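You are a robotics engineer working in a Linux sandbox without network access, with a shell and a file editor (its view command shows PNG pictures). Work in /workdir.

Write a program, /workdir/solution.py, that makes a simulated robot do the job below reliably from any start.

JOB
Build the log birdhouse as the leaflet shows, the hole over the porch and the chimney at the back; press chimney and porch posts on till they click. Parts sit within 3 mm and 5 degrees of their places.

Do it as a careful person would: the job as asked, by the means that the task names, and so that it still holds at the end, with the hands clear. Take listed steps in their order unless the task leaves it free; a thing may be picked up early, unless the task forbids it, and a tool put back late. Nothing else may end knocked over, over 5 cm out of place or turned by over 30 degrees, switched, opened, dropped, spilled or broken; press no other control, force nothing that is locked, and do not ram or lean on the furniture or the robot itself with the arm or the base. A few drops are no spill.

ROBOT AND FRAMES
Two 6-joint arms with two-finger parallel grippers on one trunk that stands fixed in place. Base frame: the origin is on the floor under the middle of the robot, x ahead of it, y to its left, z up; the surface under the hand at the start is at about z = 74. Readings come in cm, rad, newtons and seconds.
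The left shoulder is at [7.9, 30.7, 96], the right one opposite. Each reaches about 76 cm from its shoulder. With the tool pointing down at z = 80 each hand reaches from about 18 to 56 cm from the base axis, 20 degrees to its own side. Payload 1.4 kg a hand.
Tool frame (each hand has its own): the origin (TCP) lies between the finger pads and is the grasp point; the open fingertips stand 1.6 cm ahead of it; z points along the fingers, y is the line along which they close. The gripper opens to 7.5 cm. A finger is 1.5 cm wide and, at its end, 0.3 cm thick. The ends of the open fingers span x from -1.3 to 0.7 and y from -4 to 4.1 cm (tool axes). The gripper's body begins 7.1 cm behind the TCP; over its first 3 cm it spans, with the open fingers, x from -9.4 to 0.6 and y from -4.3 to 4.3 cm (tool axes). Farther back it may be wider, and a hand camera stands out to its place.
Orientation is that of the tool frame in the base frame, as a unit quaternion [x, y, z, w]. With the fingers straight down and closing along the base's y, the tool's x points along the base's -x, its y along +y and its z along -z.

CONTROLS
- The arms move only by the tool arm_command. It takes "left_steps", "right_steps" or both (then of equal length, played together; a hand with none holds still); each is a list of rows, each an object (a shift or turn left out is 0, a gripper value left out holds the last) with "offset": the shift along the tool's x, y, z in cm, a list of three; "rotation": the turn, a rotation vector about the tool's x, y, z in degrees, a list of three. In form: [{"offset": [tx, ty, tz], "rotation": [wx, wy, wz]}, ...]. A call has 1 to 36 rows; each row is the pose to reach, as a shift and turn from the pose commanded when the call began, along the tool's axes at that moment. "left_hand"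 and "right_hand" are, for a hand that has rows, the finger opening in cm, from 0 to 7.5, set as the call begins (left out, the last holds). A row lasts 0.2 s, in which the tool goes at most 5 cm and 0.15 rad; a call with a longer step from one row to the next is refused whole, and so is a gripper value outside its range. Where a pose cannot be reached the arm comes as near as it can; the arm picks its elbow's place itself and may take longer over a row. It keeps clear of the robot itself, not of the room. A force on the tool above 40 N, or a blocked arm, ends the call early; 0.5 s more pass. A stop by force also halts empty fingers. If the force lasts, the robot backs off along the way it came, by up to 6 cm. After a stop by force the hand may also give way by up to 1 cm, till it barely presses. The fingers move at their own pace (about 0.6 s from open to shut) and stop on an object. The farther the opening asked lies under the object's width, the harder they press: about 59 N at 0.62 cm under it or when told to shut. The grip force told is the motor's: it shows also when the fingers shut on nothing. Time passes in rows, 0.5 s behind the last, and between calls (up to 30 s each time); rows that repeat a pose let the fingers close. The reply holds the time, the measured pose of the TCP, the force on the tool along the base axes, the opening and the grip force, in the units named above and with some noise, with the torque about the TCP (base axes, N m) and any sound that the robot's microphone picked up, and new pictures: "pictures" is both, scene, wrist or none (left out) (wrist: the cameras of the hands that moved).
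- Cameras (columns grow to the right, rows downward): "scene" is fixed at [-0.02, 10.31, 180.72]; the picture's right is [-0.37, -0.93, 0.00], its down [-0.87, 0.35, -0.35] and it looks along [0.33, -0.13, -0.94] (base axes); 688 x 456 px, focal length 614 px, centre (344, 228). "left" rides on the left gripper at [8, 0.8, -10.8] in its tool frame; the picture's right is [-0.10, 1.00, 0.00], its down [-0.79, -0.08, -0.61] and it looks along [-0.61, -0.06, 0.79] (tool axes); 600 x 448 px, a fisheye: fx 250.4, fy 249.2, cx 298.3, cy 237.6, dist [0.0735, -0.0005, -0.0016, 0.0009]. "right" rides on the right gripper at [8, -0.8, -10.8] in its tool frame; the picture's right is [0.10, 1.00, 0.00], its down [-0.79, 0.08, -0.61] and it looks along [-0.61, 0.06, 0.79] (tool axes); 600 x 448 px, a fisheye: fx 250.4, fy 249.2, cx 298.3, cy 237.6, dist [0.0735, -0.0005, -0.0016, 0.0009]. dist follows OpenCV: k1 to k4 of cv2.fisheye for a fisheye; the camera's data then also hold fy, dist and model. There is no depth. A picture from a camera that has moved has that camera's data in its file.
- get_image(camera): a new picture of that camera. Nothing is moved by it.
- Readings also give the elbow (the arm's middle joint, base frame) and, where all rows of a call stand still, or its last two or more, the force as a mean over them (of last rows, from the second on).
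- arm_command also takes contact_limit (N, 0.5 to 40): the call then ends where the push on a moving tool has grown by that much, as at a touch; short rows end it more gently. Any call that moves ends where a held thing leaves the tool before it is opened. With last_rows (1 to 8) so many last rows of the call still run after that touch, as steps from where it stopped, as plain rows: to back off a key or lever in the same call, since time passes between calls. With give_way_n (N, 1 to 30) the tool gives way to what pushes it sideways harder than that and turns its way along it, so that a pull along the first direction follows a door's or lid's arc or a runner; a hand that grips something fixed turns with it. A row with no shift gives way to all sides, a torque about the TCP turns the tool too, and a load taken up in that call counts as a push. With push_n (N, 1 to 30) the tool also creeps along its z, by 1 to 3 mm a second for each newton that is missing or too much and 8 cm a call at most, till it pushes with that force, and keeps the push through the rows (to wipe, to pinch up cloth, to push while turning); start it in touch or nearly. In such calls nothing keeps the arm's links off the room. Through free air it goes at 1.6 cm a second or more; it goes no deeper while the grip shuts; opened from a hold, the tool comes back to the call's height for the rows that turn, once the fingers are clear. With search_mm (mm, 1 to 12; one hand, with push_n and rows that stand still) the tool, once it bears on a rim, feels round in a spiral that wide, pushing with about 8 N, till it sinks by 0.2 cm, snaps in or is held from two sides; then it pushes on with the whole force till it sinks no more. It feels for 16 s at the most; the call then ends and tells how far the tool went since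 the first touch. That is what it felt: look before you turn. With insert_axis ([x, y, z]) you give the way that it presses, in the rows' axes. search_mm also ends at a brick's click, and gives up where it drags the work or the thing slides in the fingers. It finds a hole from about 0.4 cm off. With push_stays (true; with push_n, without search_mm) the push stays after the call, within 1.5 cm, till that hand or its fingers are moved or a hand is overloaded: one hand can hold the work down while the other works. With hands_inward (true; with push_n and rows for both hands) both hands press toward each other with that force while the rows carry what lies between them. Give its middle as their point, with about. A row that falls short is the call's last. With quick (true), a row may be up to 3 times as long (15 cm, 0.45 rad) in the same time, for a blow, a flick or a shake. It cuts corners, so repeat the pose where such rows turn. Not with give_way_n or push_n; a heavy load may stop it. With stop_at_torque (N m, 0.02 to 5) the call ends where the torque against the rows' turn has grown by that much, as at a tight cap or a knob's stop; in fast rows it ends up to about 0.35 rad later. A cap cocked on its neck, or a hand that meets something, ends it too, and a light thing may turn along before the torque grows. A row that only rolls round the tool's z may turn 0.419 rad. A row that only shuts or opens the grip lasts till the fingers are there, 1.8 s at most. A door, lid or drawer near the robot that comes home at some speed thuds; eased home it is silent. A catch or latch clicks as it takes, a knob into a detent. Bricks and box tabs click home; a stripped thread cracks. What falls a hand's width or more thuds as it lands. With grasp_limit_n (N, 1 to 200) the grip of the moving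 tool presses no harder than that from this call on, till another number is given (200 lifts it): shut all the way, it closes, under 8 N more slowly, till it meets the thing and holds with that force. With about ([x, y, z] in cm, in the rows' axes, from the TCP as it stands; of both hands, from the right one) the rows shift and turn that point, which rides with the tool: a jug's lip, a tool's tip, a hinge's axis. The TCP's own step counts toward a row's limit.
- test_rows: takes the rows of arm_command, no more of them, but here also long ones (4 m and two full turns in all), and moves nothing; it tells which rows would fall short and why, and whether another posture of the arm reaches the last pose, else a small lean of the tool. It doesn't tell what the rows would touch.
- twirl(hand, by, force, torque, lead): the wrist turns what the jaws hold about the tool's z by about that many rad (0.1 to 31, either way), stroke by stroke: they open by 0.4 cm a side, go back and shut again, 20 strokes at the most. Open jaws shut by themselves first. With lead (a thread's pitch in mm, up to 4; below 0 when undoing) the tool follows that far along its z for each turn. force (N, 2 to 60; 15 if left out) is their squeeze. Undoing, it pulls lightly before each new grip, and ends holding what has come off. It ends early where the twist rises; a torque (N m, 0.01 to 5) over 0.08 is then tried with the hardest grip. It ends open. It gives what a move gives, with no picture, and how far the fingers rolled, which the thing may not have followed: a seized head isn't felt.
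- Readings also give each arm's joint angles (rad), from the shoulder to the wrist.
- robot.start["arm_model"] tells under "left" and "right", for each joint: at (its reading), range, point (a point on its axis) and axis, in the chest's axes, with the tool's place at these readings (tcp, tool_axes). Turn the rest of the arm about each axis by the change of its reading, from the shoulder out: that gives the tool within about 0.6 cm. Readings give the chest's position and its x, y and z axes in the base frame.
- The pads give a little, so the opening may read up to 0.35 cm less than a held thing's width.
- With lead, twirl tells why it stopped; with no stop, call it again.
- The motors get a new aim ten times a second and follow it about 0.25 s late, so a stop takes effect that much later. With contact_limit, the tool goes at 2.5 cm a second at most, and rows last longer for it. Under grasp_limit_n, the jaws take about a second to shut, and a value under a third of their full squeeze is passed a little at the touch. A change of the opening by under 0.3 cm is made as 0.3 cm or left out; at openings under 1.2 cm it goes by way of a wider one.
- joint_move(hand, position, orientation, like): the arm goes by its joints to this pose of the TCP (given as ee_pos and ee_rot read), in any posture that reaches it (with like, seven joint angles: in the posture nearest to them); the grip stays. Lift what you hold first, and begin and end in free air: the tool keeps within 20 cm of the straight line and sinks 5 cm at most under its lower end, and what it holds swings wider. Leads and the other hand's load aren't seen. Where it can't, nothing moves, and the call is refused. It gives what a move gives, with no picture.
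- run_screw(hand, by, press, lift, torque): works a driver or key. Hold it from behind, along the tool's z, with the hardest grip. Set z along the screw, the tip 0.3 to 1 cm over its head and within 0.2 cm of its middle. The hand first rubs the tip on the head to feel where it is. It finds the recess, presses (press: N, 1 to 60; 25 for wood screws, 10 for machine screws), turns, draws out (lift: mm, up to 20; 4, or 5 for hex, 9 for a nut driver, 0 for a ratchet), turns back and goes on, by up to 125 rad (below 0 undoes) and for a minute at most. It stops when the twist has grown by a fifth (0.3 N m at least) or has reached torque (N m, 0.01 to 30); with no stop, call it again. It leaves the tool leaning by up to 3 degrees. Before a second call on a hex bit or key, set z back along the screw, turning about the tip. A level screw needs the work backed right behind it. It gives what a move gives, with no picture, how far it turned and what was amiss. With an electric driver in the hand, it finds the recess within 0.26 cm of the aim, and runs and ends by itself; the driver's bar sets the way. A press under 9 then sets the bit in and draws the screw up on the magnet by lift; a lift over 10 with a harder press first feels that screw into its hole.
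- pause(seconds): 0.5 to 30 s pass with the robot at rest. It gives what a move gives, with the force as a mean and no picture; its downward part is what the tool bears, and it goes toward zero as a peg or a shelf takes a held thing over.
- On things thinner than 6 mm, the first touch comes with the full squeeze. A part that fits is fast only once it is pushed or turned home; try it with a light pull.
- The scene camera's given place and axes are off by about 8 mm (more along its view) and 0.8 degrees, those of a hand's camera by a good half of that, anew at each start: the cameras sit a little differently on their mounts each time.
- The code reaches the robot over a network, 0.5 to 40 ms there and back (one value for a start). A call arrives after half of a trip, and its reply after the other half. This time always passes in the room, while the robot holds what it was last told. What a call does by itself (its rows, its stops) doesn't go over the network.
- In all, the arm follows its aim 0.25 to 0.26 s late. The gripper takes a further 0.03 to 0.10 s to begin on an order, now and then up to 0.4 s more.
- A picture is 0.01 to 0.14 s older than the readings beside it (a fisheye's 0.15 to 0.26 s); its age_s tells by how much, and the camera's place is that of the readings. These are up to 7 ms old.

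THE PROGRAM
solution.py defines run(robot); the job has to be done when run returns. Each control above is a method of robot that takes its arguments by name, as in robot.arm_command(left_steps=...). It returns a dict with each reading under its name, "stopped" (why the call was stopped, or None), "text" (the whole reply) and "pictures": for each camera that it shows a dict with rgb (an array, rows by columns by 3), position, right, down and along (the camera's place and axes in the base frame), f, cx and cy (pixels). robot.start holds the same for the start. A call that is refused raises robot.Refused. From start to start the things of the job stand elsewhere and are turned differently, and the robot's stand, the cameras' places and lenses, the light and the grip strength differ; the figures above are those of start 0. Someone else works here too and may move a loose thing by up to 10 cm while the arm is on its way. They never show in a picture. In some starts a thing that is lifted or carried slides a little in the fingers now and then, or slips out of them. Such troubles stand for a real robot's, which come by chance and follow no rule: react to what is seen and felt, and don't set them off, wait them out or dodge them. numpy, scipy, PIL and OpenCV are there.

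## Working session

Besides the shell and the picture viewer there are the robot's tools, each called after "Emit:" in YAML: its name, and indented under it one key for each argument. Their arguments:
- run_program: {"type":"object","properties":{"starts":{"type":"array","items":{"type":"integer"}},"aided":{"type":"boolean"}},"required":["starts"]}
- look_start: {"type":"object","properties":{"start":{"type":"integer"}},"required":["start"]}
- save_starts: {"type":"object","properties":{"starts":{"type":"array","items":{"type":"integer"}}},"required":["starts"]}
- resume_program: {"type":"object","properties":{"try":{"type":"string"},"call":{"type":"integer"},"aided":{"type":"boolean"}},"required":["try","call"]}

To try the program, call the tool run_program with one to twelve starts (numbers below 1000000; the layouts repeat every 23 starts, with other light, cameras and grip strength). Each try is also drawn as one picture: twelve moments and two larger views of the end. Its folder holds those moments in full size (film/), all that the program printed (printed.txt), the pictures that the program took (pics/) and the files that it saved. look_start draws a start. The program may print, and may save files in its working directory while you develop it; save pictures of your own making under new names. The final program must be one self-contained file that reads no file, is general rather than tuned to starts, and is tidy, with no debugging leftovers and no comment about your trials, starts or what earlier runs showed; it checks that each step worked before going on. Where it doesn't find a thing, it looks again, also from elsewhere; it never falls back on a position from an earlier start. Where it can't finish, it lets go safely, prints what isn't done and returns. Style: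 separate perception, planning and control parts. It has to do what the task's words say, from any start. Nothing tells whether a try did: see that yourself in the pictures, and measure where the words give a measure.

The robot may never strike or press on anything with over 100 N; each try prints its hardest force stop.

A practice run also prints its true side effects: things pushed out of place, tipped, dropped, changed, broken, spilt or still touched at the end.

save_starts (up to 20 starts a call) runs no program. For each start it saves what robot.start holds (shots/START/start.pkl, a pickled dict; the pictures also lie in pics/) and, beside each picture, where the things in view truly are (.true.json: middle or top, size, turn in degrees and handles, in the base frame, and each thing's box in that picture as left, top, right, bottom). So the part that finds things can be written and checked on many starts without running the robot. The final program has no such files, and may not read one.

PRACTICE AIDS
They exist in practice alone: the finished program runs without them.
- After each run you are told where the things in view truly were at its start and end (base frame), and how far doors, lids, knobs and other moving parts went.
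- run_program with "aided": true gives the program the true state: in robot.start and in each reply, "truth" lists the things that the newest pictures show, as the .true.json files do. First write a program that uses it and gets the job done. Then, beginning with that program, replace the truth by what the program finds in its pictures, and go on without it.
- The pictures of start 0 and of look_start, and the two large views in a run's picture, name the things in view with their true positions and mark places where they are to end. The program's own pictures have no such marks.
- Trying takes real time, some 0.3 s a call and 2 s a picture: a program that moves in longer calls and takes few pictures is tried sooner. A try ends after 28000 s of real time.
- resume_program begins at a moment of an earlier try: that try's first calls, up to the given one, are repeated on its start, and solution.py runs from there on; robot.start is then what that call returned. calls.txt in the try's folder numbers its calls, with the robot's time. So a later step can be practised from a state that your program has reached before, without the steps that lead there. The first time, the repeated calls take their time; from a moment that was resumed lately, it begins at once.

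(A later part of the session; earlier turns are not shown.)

```bash
cd /workdir; sed -n '/STEP 14/,/not found again/p' runs/019_start1/log.txt | grep -v "glide miss" | cut -c1-230 | head -120
```

```text
[495 688s] STEP 14
[495 688s]  pick plain gable left [53.3 35.8] pitch 35 w1.6/3.3 c0.1
[497 694s]    cmd left 22 {'left_hand': 3.3} w 3.28 F [0.5, 0.3, 1.1]  
[498 694s]    look left [52.75 35.74 84.2 ]
[498 694s]    part plain gable sup 0.91/136 [-0.4   0.01  0.34  0.13  0.06 -0.34] 0.0s
[502 699s]    cmd left 2 {'left_hand': 0.0} w 1.52 F [-1.3, -0.6, -0.9]  
[503 700s]  insert 14 left [50.4 -2.1] pitch 35 w1.6/3.3 c0.5
[506 705s]    look left [50.4  -1.61 93.45]
[506 705s]    held sup 0.89/94 [-0.22 -0.03 -0.44 -0.17  3.5   0.75] 0.0s
[506 705s]    house sup 0.71/836 [-0.18 -0.21  0.02 -0.47  0.07 -0.24] 0.4s
[509 708s]    look left [50.14 -1.79 92.  ]
[509 708s]    held sup 0.93/93 [ 0.1  -0.01  0.24  0.06 -3.54 -0.74] 0.0s
[509 708s]    house sup 0.69/768 [ 0.19  0.11  0.19 -0.67  0.1   0.35] 0.4s
[512 711s]    look left [50.46 -1.58 92.03]
[512 711s]    held sup 0.88/91 [-0.09  0.03 -0.33  0.03  1.89  0.44] 0.0s
[512 711s]    house sup 0.68/836 [-0.15 -0.1   0.07 -0.37 -0.09 -0.09] 0.4s
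[515 713s]    look left [50.16 -1.67 91.65]
[515 713s]    held sup 0.87/91 [-0.29 -0.04  0.33 -0.22 -2.18 -0.52] 0.1s
[515 713s]    house sup 0.68/815 [-0.02 -0.05  0.1  -0.52  0.11 -0.13] 0.4s
[519 718s]      settle 2 [ 0.02  0.03  0.02 -0.06 -0.13  0.05]
[521 720s]    look left [50.24 -1.4  90.31]
[521 720s]    held sup 0.85/88 [ 0.   -0.01  0.    0.08 -0.46 -0.02] 0.1s
[521 720s]    house sup 0.69/924 [ 0.11  0.2   0.09 -0.34  0.11  0.17] 0.4s
[521 720s]    misfit [0.15 0.54]
[523 723s]    cmd left 2 {'left_hand': 3.3} w 3.32 F [0.2, -0.7, 0.6]  
[525 725s]    look left [50.04 -1.6  93.46]
[525 725s]    house sup 0.71/979 [-0.13 -0.16  0.04 -0.43 -0.08 -0.3 ] 0.5s
[525 725s]    misfit [0.12 0.06]
[525 725s]    SEAT 14 sup 0.92/136 [0.12 0.06] [-0.04  0.18  0.09 -0.54 -0.24 -0.23]
[525 725s] STEP 15
[525 725s]  pick gable with a hole left [41.3 31.2] pitch 25 w1.6/3.3 c0.1
[527 729s]    cmd left 17 {'left_hand': 3.3} w 3.32 F [0.0, 0.0, -0.6]  
[528 729s]    look left [41.   31.12 84.02]
[528 729s]    part gable with a hole sup 0.97/136 [-0.02  0.09  0.29  0.33  0.09  0.17] 0.0s
[532 734s]    cmd left 2 {'left_hand': 0.0} w 1.52 F [0.0, -0.2, -1.2]  
[533 736s]  insert 15 left [42.1 -4.3] pitch 25 w1.6/3.3 c0.3
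[536 741s]    look left [41.9  -3.93 93.55]
[536 741s]    held sup 0.86/85 [ 0.12 -0.06  0.03  0.21 -0.52  0.18] 0.1s
[536 741s]    house sup 0.81/892 [ 0.21  0.19  0.06 -0.39  0.04  0.35] 0.4s
[539 743s]    look left [42.24 -3.83 92.6 ]
[539 743s]    held sup 0.92/85 [ 0.   -0.05  0.01  0.25  0.08  0.2 ] 0.0s
[539 743s]    house sup 0.79/908 [-0.03 -0.02  0.06 -0.37  0.07 -0.16] 0.4s
[541 746s]      settle 2 [ 0.01  0.01  0.09 -0.09  0.02  0.12]
[543 748s]    look left [42.37 -3.85 90.84]
[543 748s]    held sup 0.93/85 [-0.08  0.    0.07  0.16  0.79  0.16] 0.0s
[543 748s]    house sup 0.77/920 [ 0.03  0.05  0.06 -0.15  0.15  0.08] 0.5s
[543 748s]    misfit [0.06 0.45]
[545 751s]    cmd left 2 {'left_hand': 3.3} w 3.3 F [-0.5, -0.4, 0.1]  
[547 753s]    look left [42.37 -3.92 94.05]
[547 753s]    house sup 0.83/1001 [-0.17 -0.13  0.01 -0.35  0.11 -0.5 ] 0.1s
[547 753s]    misfit [0.09 0.07]
[547 753s]    SEAT 15 sup 0.90/136 [0.09 0.07] [ 0.02  0.03 -0.    0.6   0.21 -0.19]
[547 753s] STEP 16
[547 753s]  pick roof right [ 57.1 -26.2] pitch 35 w0.6/2.3 c0.2
[551 762s]    cmd right 16 {'right_hand': 2.3} w 2.28 F [-1.1, 0.0, -0.1]  
[552 762s]    look right [ 56.15 -22.77  89.29]
[552 762s]    part roof sup 0.62/291 [ 0.33  0.15  0.25 -0.07  0.25  1.03] 0.0s
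[556 767s]    cmd right 2 {'right_hand': 0.0} w 0.6 F [0.9, 0.5, 1.7]  
[557 769s]  set_down right [ 45.5 -31. ] pitch 35 w0.6/2.3 c0.2
[560 772s]    look right [ 48.32 -28.73  88.89]
[563 777s]    cmd right 2 {'right_hand': 2.3} w 2.28 F [0.2, 0.0, 0.9]  
[565 778s]    look right [ 48.6  -28.89  89.31]
[565 778s]    part roof sup 0.64/283 [ 0.11 -0.07  0.28 -0.07  0.13 -0.71] 0.0s
[565 778s] STEP 16
[565 778s]  pick roof right [ 45.6 -31.1] pitch 25 w1.8/3.5 c0.2
[567 782s]    cmd right 14 {'right_hand': 3.5} w 3.48 F [-1.5, 0.1, 0.2]  
[568 782s]    look right [ 45.48 -31.25  87.83]
[568 782s]    part roof sup 0.64/497 [-0.08  0.2   0.27 -0.08 -0.    0.01] 0.1s
[572 787s]    cmd right 2 {'right_hand': 0.0} w 1.76 F [-0.2, -0.6, 2.0]  
[573 789s]  insert 16 right [46.2 -3.3] pitch 25 w1.8/3.5 c0.3
[576 795s]    look right [45.53 -3.61 98.02]
[576 795s]    held sup 0.73/441 [-0.27  0.02  0.1  -0.44 -0.18 -0.33] 1.0s
[576 795s]    house sup 0.77/441 [ 0.19  0.09  0.05 -0.03  0.03  0.18] 0.3s
[579 798s]    look right [45.93 -3.31 96.88]
[579 798s]    held sup 0.74/434 [-0.03 -0.01 -0.07  0.   -0.07 -0.07] 1.0s
[579 798s]    house sup 0.77/439 [ 0.03  0.08  0.14  0.01 -0.04  0.11] 0.3s
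[580 800s]      settle 1 [-0.04 -0.03  0.02  0.02  0.14  0.18]
[582 802s]    look right [45.92 -3.26 94.97]
[582 802s]    held sup 0.73/433 [-0.    0.    0.02  0.22  0.1   0.07] 0.9s
[582 802s]    house sup 0.77/405 [-0.02 -0.1   0.11  0.07  0.   -0.04] 0.2s
[582 802s]    misfit [0.08 1.38]
[584 806s]    cmd right 2 {'right_hand': 3.5} w 3.54 F [-0.4, -0.8, 0.0]  
[586 808s]    look right [46.28 -2.94 98.39]
[586 808s]    house sup 0.77/611 [-0.05  0.07 -0.01 -0.12  0.23  0.54] 0.3s
[586 808s]    misfit [ 0.07 -0.03]
[586 808s]    SEAT 16 sup 0.80/436 [ 0.07 -0.03] [ 0.12  0.04 -0.06 -0.1  -0.04  0.08]
[586 808s] STEP 17
[586 808s]  pick chimney left [57.  41.2] pitch 42 w2.5/4.2 c0.3
[590 817s]    cmd left 17 {'left_hand': 4.18} w 4.2 F [-0.5, -0.5, 0.4]  
[591 817s]    look left [56.3  41.57 79.22]
[591 817s]    part chimney sup 0.68/146 [-0.31  0.06  0.28 -0.17 -0.19 -1.15] 0.0s
[595 823s]    cmd left 2 {'left_hand': 0.0} w 2.28 F [0.8, -0.2, -0.3]  
[596 825s]  set_down left [ 33. -21.] pitch 42 w2.5/4.2 c0.1
[600 837s]    look left [ 32.42 -19.96  79.37]
[603 842s]    cmd left 2 {'left_hand': 4.18} w 4.18 F [0.2, -0.1, 0.3]  
[605 844s]    look left [ 32.53 -20.5   78.99]
[605 844s]    part chimney sup 0.78/146 [ 0.04 -0.21  0.14 -0.18 -0.1   0.78] 0.0s
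[605 844s] STEP 17
[605 844s]  pick chimney right [ 33.  -21.2] pitch -33 w2.5/4.2 c0.4
[609 857s]    cmd right 26 {'right_hand': 4.2} w 4.24 F [-0.4, 0.0, 0.6]  
[610 857s]    look right [ 32.93 -21.    79.45]
[610 857s]    part chimney sup 0.64/109 [-0.    0.11  0.15  0.02 -0.   -0.82] 0.0s
[614 862s]    cmd right 2 {'right_hand': 0.0} w 2.36 F [0.3, -0.7, 0.4]  
[615 864s]  insert 17 right [50.1 -2.2] pitch 55 w2.5/4.2 c0.1
[618 872s]    look right [49.55 -2.44 98.5 ]
[618 872s]    held sup 0.86/36 [ 0.29 -0.03  0.17 -0.02 -0.39 -0.11] 0.1s
[618 872s]    house sup 0.61/246 [-0.02 -0.19  0.03 -0.09 -0.03 -0.29] 0.2s
[621 875s]    look right [49.49 -2.51 97.55]
[621 875s]    held sup 0.87/41 [-0.04  0.01 -0.01  0.02 -0.11  0.1 ] 0.1s
[621 875s]    house sup 0.57/252 [-0.1   0.15  0.12 -0.11 -0.04  0.19] 0.2s
[627 880s]      settle 6 [ 0.05  0.11  0.17  0.19 -0.1  -0.01]
[629 899s]    cmd right 8 {'push_n': 25, 'search_mm': 3, 'insert_axis': [0.8310183283647709, -0.054333577874223, 0.5535850433648001]} w 2.36 F [-0.9, -0.3, 8.6]  the right tool went since the first touch: [-0.29, -0.1, -0.07]
[631 901s]    look right [48.37 -2.87 96.33]
[631 901s]    held sup 0.85/41 [ 0.09  0.   -0.03 -0.02 -0.08  0.13] 0.1s
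[631 901s]    house sup 0.44/261 [ 0.18 -0.18  0.35 -0.06 -0.21 -1.04] 0.2s
[631 901s] TROUBLE HouseMoved the house does not look as expected
[633 904s] STEP 17
[633 904s]  look_at [43.9  -3.73 77.  ] (30,)
[637 912s]    cmd left 17 {'left_hand': 7.5} w 7.48 F [-0.8, 1.2, -1.2]  
[638 912s]    look left [43.16  4.7  92.58]
```

View /workdir/runs/019_start1/film.png

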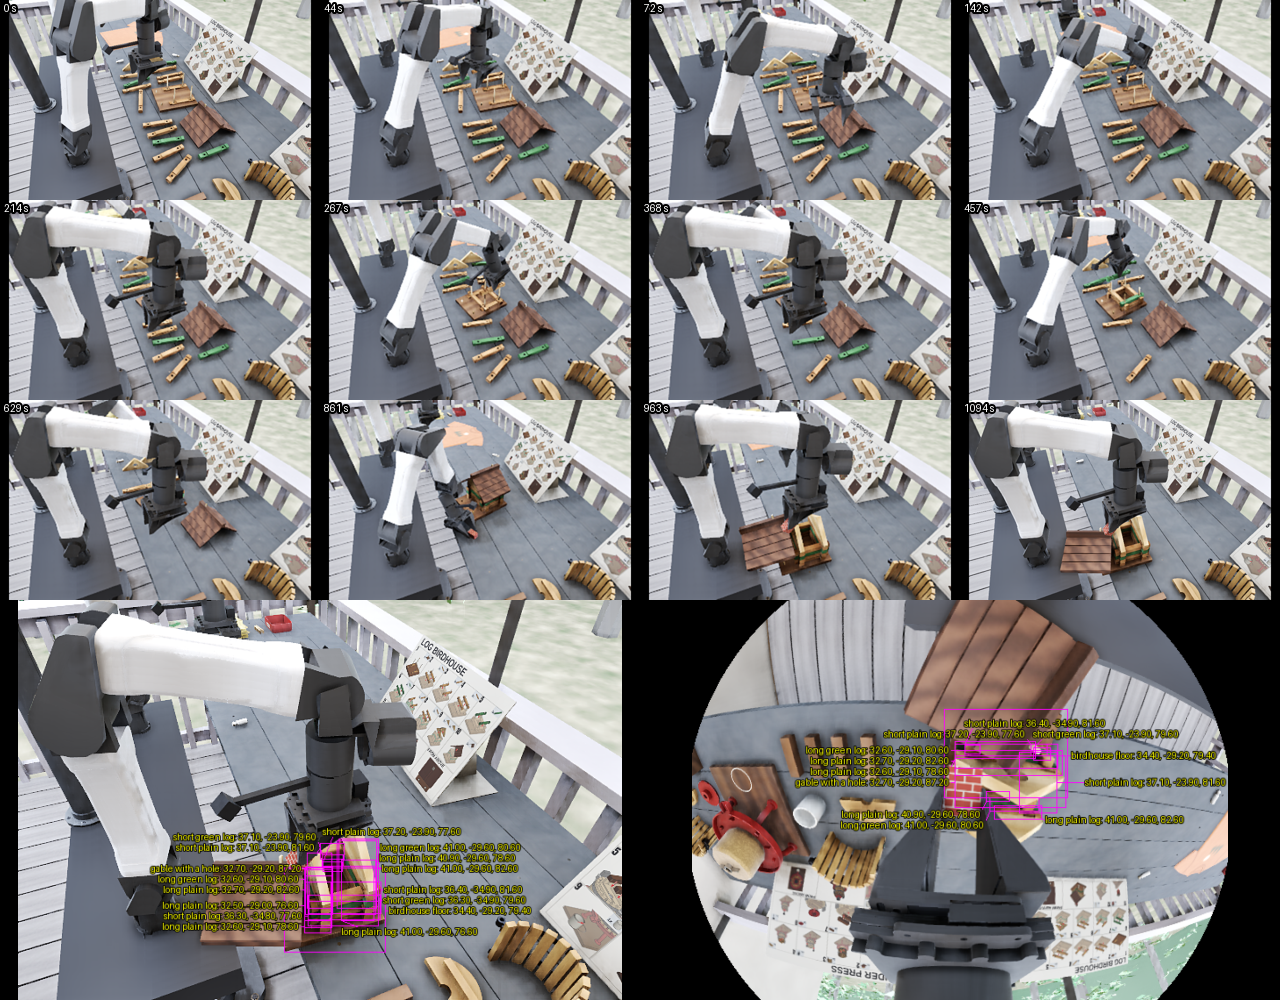

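```bash
cd /workdir; ls; wc -l src/*.py dev/*.py; ls runs | tail -12
```

```text
build
dev
pics
py
runs
shots
solution.py
src
start0
   239 src/10_geometry.py
   163 src/20_kit.py
   172 src/30_robot.py
   760 src/40_perception.py
   511 src/50_planning.py
   122 src/60_control.py
   492 src/70_job.py
   104 dev/ba0.py
    42 dev/cal.py
    42 dev/closeup_solution.py
    17 dev/crop.py
    33 dev/dry.py
    33 dev/ex.py
    51 dev/fingerfit.py
    91 dev/hooks.py
    28 dev/kfit.py
    38 dev/kfit2.py
    74 dev/kin.py
    54 dev/lib.py
    49 dev/mod0.py
    13 dev/mont.py
    38 dev/pf.py
    41 dev/pf2.py
    12 dev/survey_solution.py
   118 dev/vis0.py
  3337 total
012_start0
013_start0
014_start0
015_start0
016_start0
017_start0
018_start1
018_start2
019_start1
019_start2
019_start3
019_start4
```

```bash
cd /workdir; cat src/10_geometry.py src/20_kit.py
```

```text
"""Builds the log birdhouse with two arms and their wrist cameras.

Lengths are in cm, angles in rad, poses are 4x4 matrices in the base frame.
The parts, in order: geometry, the kit's and the robot's models, perception,
planning, control, and the job itself.
"""
import contextlib
import functools
import itertools
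from collections import Counter

import cv2
import numpy as np
from scipy.sparse.csgraph import dijkstra
from scipy.spatial import ConvexHull
from scipy.spatial.transform import Rotation

DEG = np.pi / 180
X, Y, Z = 0, 1, 2


class Trouble(Exception):
    """A step did not work out; the message tells what was seen or felt."""


class Changed(Trouble):
    """Things are otherwise than planned for, but known."""


class Lost(Trouble):
    """A part is no longer where it was."""

    def __init__(self, message, place):
        super().__init__(message)
        self.place = place


class HouseMoved(Trouble):
    """The house has to be found again."""


# =============================================================================
# Geometry
# =============================================================================

def turn(axis, angle):
    """Rotation matrices about a coordinate axis."""
    angle = np.asarray(angle, float)
    i, j = (axis + 1) % 3, (axis + 2) % 3
    R = np.zeros(angle.shape + (3, 3))
    R[..., axis, axis] = 1
    R[..., i, i] = R[..., j, j] = np.cos(angle)
    R[..., j, i] = np.sin(angle)
    R[..., i, j] = -np.sin(angle)
    return R


def pose(R=np.eye(3), p=(0, 0, 0)):
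    R, p = np.asarray(R, float), np.asarray(p, float)
    M = np.zeros(np.broadcast_shapes(R.shape[:-2], p.shape[:-1]) + (4, 4))
    M[..., :3, :3], M[..., :3, 3], M[..., 3, 3] = R, p, 1
    return M


def shift(x=0.0, y=0.0, z=0.0):
    return pose(p=(x, y, z))


def raised(M, height):
    return pose(p=np.multiply.outer(height, (0, 0, 1))) @ M


def spin(axis, angle):
    return pose(turn(axis, angle))


def inverse(M):
    R = np.swapaxes(M[..., :3, :3], -1, -2)
    return pose(R, -(R @ M[..., :3, 3:])[..., 0])


def apply(M, points):
    """Points moved by a pose, or by each pose of a stack."""
    points = np.asarray(points, float)
    moved = points @ np.swapaxes(M[..., :3, :3], -1, -2)
    return moved + (M[..., :3, 3] if points.ndim == 1 else M[..., None, :3, 3])


def from_twist(d):
    return pose(Rotation.from_rotvec(d[..., 3:]).as_matrix(), d[..., :3])


def to_twist(M):
    return np.concatenate([M[..., :3, 3], Rotation.from_matrix(M[..., :3, :3]).as_rotvec()], -1)


def adjoint(M):
    """Carries a small twist from the frame M into M's parent frame."""
    R = M[:3, :3]
    return np.block([[R, np.cross(M[:3, 3], R.T).T], [np.zeros((3, 3)), R]])


def gap(A, B):
    """Distance and angle between two poses."""
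    d = to_twist(inverse(A) @ B)
    return norm(d[..., :3]), norm(d[..., 3:])


def heading(M):
    """How far a nearly level pose is turned about the vertical."""
    return np.arctan2(M[..., Y, X] - M[..., X, Y], M[..., X, X] + M[..., Y, Y])


def between(A, B, shares):
    """Poses on the straight way from A to B."""
    return A @ from_twist(np.outer(shares, to_twist(inverse(A) @ B)))


def norm(v):
    return np.linalg.norm(v, axis=-1)


def unit(v):
    return v / (norm(v)[..., None] + 1e-12)


def prism(profile, axis, low, high):
    return np.vstack([np.insert(np.array(profile, float), axis, v, axis=1) for v in (low, high)])


def block(x0, x1, y0, y1, z0, z1):
    return prism([(x0, y0), (x1, y0), (x1, y1), (x0, y1)], Z, z0, z1)


def turned(profile, centre=(0, 0), sides=12):
    """Corners of a round piece; the profile lists (radius, height)."""
    angles = (np.arange(sides) + 0.5) * 2 * np.pi / sides
    ring = np.c_[np.cos(angles), np.sin(angles)] / np.cos(np.pi / sides)
    return np.vstack([np.insert(r * ring + centre, Z, z, axis=1) for r, z in profile])


class Shape:
    """A solid made of convex pieces, with points sampled along its edges.

    Rims are the round edges of holes, as (centre, normal, radius); creases are
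    inner edges, as (end, end, normal, normal). Faint tells from a point and its
    direction whether an edge hardly shows in pictures. A point's tangent is as
    long as the stretch of edge that it stands for.
    """

    def __init__(self, pieces, rims=(), creases=(), step=0.3, faint=None):
        self.pieces = [np.array(p, float) for p in pieces]
        faces = [self._faces(p) for p in self.pieces]
        most = max(map(len, faces))
        self.faces = np.array([np.vstack([f] + [f[:1]] * (most - len(f))) for f in faces])
        self.boxes = np.array([(p.min(0), p.max(0)) for p in self.pieces])
        self.low, self.high = self.boxes[:, 0].min(0), self.boxes[:, 1].max(0)
        self.middle = (self.low + self.high) / 2
        self.corners = np.vstack(self.pieces)
        self.radius = norm(self.corners - self.middle).max()
        rows = [row for k, f in enumerate(faces) for row in self._edge_samples(k, f, step)]
        rows = [row for row in rows if not (faint and faint(row[0], unit(row[1])))]
        rows += [row for rim in rims for row in self._rim_samples(*rim)]
        for first, last, a, b in np.array(creases, float):
            points, tangent = self._line_samples(first, last, step)
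            rows += [(point, tangent, a, b) for point in points]
        self.points, self.tangents, self.left, self.right = np.swapaxes(np.array(rows), 0, 1)
        bend = (self.left * self.right).sum(1)
        self.sharp = (bend > 0.9999) | (bend < np.cos(55 * DEG))

    @staticmethod
    def _faces(corners):
        faces = []
        for face in ConvexHull(corners).equations:
            if all(np.abs(face - other).max() > 1e-3 for other in faces):
                faces.append(face)
        return np.array(faces)

    @staticmethod
    def _line_samples(first, last, step):
        count = int(norm(last - first) / step + 0.5)
        tangent = (last - first) / max(count, 1)
        return first + np.outer(np.arange(count) + 0.5, tangent), tangent

    def _edge_samples(self, k, faces, step):
        corners, others = self.pieces[k], np.delete(self.faces, k, axis=0)
        touching = np.abs(corners @ faces[:, :3].T + faces[:, 3]) < 1e-3
        for i, j in itertools.combinations(range(len(faces)), 2):
            ends = corners[touching[:, i] & touching[:, j]]
            if len(ends) < 2:
                continue
            a, b = faces[i, :3], faces[j, :3]
            along = ends @ np.cross(a, b)
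            points, tangent = self._line_samples(ends[along.argmin()], ends[along.argmax()], step)
            for u, v in ((a, b), (b, a)):
                beyond = points + 0.02 * unit(v - u * (u @ v)) - 0.004 * u
                outside = (others[..., :3] @ beyond.T + others[..., 3:]).max(1) > 0
                points = points[outside.all(0)]
            for point in points:
                yield point, tangent, a, b

    @staticmethod
    def _rim_samples(centre, normal, radius):
        normal = np.array(normal, float)
        a = unit(np.cross(normal, (0.3, 0.5, 0.7)))
        step = 2 * np.pi / max(14, int(20 * radius))
        for angle in np.arange(step / 2, 2 * np.pi, step):
            out = a * np.cos(angle) + np.cross(normal, a) * np.sin(angle)
            yield centre + radius * out, radius * step * np.cross(normal, out), normal, normal

    def distance(self, points, limit):
        """Lower bound of the distance to points given in the shape's frame, up to a limit for each."""
        result = np.zeros(len(points)) + limit
        close = np.flatnonzero(np.maximum(self.low - points, points - self.high).max(1) < result)
        for faces, (low, high) in zip(self.faces, self.boxes) if len(close) else ():
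            beyond = np.maximum(low - points[close], points[close] - high)
            inside = beyond.max(1) < result[close]
            near, to_box = close[inside], norm(np.maximum(beyond[inside], 0))
            to_faces = (points[near] @ faces[:, :3].T + faces[:, 3]).max(1)
            result[near] = np.minimum(result[near], np.where(to_box > 0, np.maximum(to_faces, to_box), to_faces))
        return result

    def hides(self, eye, points, grow, short):
        """Which points the shape hides from the eye, all in the shape's frame."""
        length = norm(points - eye)
        rays = unit(points - eye) + 1e-9
        a, b = (self.low - grow - eye) / rays, (self.high + grow - eye) / rays
        enter, leave = np.minimum(a, b).max(1), np.maximum(a, b).min(1)
        near = np.flatnonzero((enter < leave) & (enter < length) & (leave > 0))
        hidden = np.zeros(len(points), bool)
        if len(near):
            slope = self.faces[..., :3] @ rays[near].T
            reach = (grow - self.faces[..., :3] @ eye - self.faces[..., 3])[..., None] / slope
            enter = np.where(slope < 0, reach, 0).max(1)
            leave = np.where(slope > 0, reach, np.inf).min(1)
            hidden[near] = (enter < np.minimum(leave, length[near] - short)).any(0)
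        return hidden


# =============================================================================
# The kit: the parts' shapes, and their places as the leaflet shows them
# =============================================================================

TABLE = 74.0
PLATE = 1.6                     # thickness of the floor
HOUSE_Y = 2.4                   # middle of the walls on the floor; the porch is toward -y
DOWEL_X, DOWEL_Y, DOWEL_TOP = 5.5, 4.2, 10.8
NOTCH = 1.1
RIDGE, CHIMNEY_Y = 9.74, 3.88    # on the roof: top of the ridge beam, and the place of its peg
PORCH_PEGS = [(side * 5.04, -7.78) for side in (1, -1)]
WARM, GREEN, BRIGHT, SOLID = range(4)
HALF_TURN = spin(Z, np.pi)


def log_pieces(axis, half_length, hole, lowest=-1.0):
    """A notched log along an axis; a sill is one cut off at its middle."""
    def cut(profile):
        return [(u, max(v, lowest)) for u, v in profile]
    body = cut([(s * u, t * v) for s in (1, -1) for t in (1, -1) for u, v in ((1, 0.65), (0.57, 1))])
    waist = cut([(s, t * 0.5) for s in (1, -1) for t in (1, -1)])
    pieces = [prism(body, axis, NOTCH - hole, hole - NOTCH)]
    for end in (1, -1):
        pieces += [prism(waist, axis, end * (hole - NOTCH), end * (hole + NOTCH)),
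                   prism(body, axis, end * (hole + NOTCH), end * half_length)]
    return pieces


def log_shape(half_length, hole):
    notches = list(itertools.product((hole, -hole), (1, -1)))
    rims = [((x, 0, up * 0.5), (0, 0, up), 0.38) for x, up in notches]
    creases = [((x + side * NOTCH, -1, up * 0.5), (x + side * NOTCH, 1, up * 0.5), (0, 0, up), (-side, 0, 0))
               for x, up in notches for side in (1, -1)]
    return Shape(log_pieces(X, half_length, hole), rims, creases)


def floor_shape():
    pieces = [block(-8.47, 8.47, -9.57, 9.57, 0.04, PLATE - 0.09)]
    for x in (DOWEL_X, -DOWEL_X):
        pieces += [p + (x, HOUSE_Y, PLATE) for p in log_pieces(Y, 6.5, DOWEL_Y, lowest=-0.14)]
        pieces += [turned([(0.3, PLATE + 0.4), (0.3, 10.48), (0.18, DOWEL_TOP - 0.08)], (x, HOUSE_Y + y))
                   for y in (DOWEL_Y, -DOWEL_Y)]
    pieces += [turned([(0.32, PLATE - 0.2), (0.32, PLATE + 0.72), (0.24, PLATE + 0.88)], peg) for peg in PORCH_PEGS]
    return Shape(pieces)


def gable_shape(entrance):
    rims = [((0, side * 0.8, 2.8), (0, side, 0), 1.39) for side in (1, -1) if entrance]
    return Shape([prism([(-7.8, 0), (7.8, 0), (7.8, 0.8), (0, 7.33), (-7.8, 0.8)], Y, -0.8, 0.8)], rims)


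def roof_shape():
    """Two shingled slabs, the ridge beam with the chimney's peg, and the keel below it."""
    sine, cosine, pieces = np.sin(40 * DEG), np.cos(40 * DEG), []
    for side in (1, -1):
        eave, up, out = np.array([(side * 9.234, 0), (-side * cosine, sine), (side * sine, cosine)])
        profiles = [[eave, eave + 0.55 * out, (0, 7.75), (0, 7.75 + 0.55 / cosine)]]
        for foot in (eave + 0.55 * out + (0.1 + 2.806 * row) * up for row in range(4)):
            head = foot + 2.806 * up
            profiles.append([foot - 0.05 * out, foot + 0.24 * out, head + 0.01 * out, head - 0.05 * out])
        pieces += [prism(profile, Y, -7.61, 7.61) for profile in profiles]
    keel = [(side * y, z) for side in (1, -1) for y, z in ((3.27, 7.75), (3.27, 6.3), (2.78, 5.4))]
    pieces += [block(-0.885, 0.885, -7.68, 7.68, 7.8, RIDGE), prism(keel, X, -0.4, 0.4),
               turned([(0.32, RIDGE - 0.1), (0.32, 10.85), (0.22, 11.0)], (0, CHIMNEY_Y))]
    return Shape(pieces, faint=lambda point, along: abs(along[Y]) > 0.9 and 1.2 < point[Z] < 7.5)


def chimney_shape():
    pieces = [block(-1.105, 1.105, -1.105, 1.105, 0, 3.28), block(-1.24, 1.24, -1.24, 1.24, 3.28, 3.69)]
    return Shape(pieces, [((0, 0, 0), (0, 0, -1), 0.41)], step=0.15)


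def post_shape():
    knob = [(0.75 * np.sin(angle), 4.23 - 0.62 * np.cos(angle)) for angle in np.array([35, 70, 110, 145, 168]) * DEG]
    pieces = [turned([(0.8, 0), (0.8, 3.35), (0.37, 3.68)], sides=16), turned(knob, sides=16)]
    return Shape(pieces, [((0, 0, 0), (0, 0, -1), 0.4)], step=0.15)


class Kind:
    """One sort of part. Rests are groups of poses on the table that look alike from afar."""

    def __init__(self, name, count, shape, colour, rests, symmetries=(np.eye(4),), outline=None):
        self.name, self.count, self.shape, self.colour, self.rests = name, count, shape, colour, rests
        self.symmetries = np.array(symmetries)
        self.hull = Shape([shape.corners if outline is None else outline], step=0.6)


def quarter_turns(rest, count=4):
    return [spin(Z, k * 2 * np.pi / count) @ rest for k in range(count)]


def lying(shape, height, tilt=0.0):
    """A small upright part laid on its side, its z along the table's x."""
    return shift(z=height) @ spin(Y, np.pi / 2 - tilt) @ pose(p=-shape.middle)


LONG_SHAPE, SHORT_SHAPE, FLOOR_SHAPE = log_shape(7.8, DOWEL_X), log_shape(6.5, DOWEL_Y), floor_shape()
CHIMNEY_SHAPE, POST_SHAPE = chimney_shape(), post_shape()
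LOG_RESTS = [[shift(z=1)]]
LOG_FLIPS = [np.eye(4)] + [spin(axis, np.pi) for axis in (X, Y, Z)]
FLOOR = Kind("floor", 1, FLOOR_SHAPE, WARM, [quarter_turns(pose())], outline=FLOOR_SHAPE.pieces[0])
LONG_PLAIN = Kind("long plain log", 6, LONG_SHAPE, WARM, LOG_RESTS, LOG_FLIPS)
LONG_GREEN = Kind("long green log", 2, LONG_SHAPE, GREEN, LOG_RESTS, LOG_FLIPS)
SHORT_PLAIN = Kind("short plain log", 4, SHORT_SHAPE, WARM, LOG_RESTS, LOG_FLIPS)
SHORT_GREEN = Kind("short green log", 2, SHORT_SHAPE, GREEN, LOG_RESTS, LOG_FLIPS)
FRONT_GABLE = Kind("gable with a hole", 1, gable_shape(True), WARM, [[pose()]], quarter_turns(pose(), 2))
BACK_GABLE = Kind("plain gable", 1, gable_shape(False), WARM, [[pose()]], quarter_turns(pose(), 2))
ROOF = Kind("roof", 1, roof_shape(), WARM, [[pose(), spin(Z, np.pi / 2)]])
CHIMNEY = Kind("chimney", 1, CHIMNEY_SHAPE, WARM, [quarter_turns(lying(CHIMNEY_SHAPE, 1.18, 2.4 * DEG))],
               quarter_turns(pose()))
POST = Kind("porch post", 2, POST_SHAPE, BRIGHT, [quarter_turns(lying(POST_SHAPE, 0.8), 2)], quarter_turns(pose(), 12))
LOGS, GABLES = [LONG_PLAIN, LONG_GREEN, SHORT_PLAIN, SHORT_GREEN], [FRONT_GABLE, BACK_GABLE]
PARTS = LOGS + GABLES + [ROOF, CHIMNEY, POST]


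class Seat:
    """A part's place in the floor's frame, and how far above it the part first meets the house.

    The bearer is the seat of the part whose peg it goes on, if that is not the floor.
    """

    def __init__(self, kind, where, entry, clicks=False, bearer=None):
        self.kind, self.pose, self.entry, self.clicks, self.bearer = kind, where, entry, clicks, bearer

    def on(self, floor_pose):
        return Thing(self.kind, floor_pose @ self.pose)


def course(kind, height):
    """The seats of two logs that lie opposite each other."""
    if kind.shape is LONG_SHAPE:
        places = [shift(0, HOUSE_Y + side * DOWEL_Y, height) for side in (1, -1)]
    else:
        places = [shift(side * DOWEL_X, HOUSE_Y, height) @ spin(Z, np.pi / 2) for side in (1, -1)]
    return [Seat(kind, place, DOWEL_TOP + 0.5 - height) for place in places]


WALL_TOP = PLATE + 8
ROOF_SEAT = Seat(ROOF, shift(0, HOUSE_Y, WALL_TOP - 0.42), 2.35)
LEAFLET = [course(kind, PLATE + 1 + layer) for layer, kind in enumerate(
    (LONG_PLAIN, SHORT_PLAIN, LONG_PLAIN, SHORT_GREEN, LONG_GREEN, SHORT_PLAIN, LONG_PLAIN))]
LEAFLET += [[Seat(kind, shift(0, HOUSE_Y + y, WALL_TOP), DOWEL_TOP - WALL_TOP)
             for kind, y in ((BACK_GABLE, DOWEL_Y), (FRONT_GABLE, -DOWEL_Y))],
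            [ROOF_SEAT],
            [Seat(CHIMNEY, ROOF_SEAT.pose @ shift(0, CHIMNEY_Y, RIDGE), 1.26, clicks=True, bearer=ROOF_SEAT)],
            [Seat(POST, shift(x, y, PLATE), 0.9, clicks=True) for x, y in PORCH_PEGS]]
SEATS = list(itertools.chain(*LEAFLET))


class Thing:
    """A part and where it is."""

    def __init__(self, kind, where):
        self.kind, self.shape, self.pose = kind, kind.shape, where

    @property
    def middle(self):
        return apply(self.pose, self.shape.middle)

    def at(self, where):
        return Thing(self.kind, where)
```

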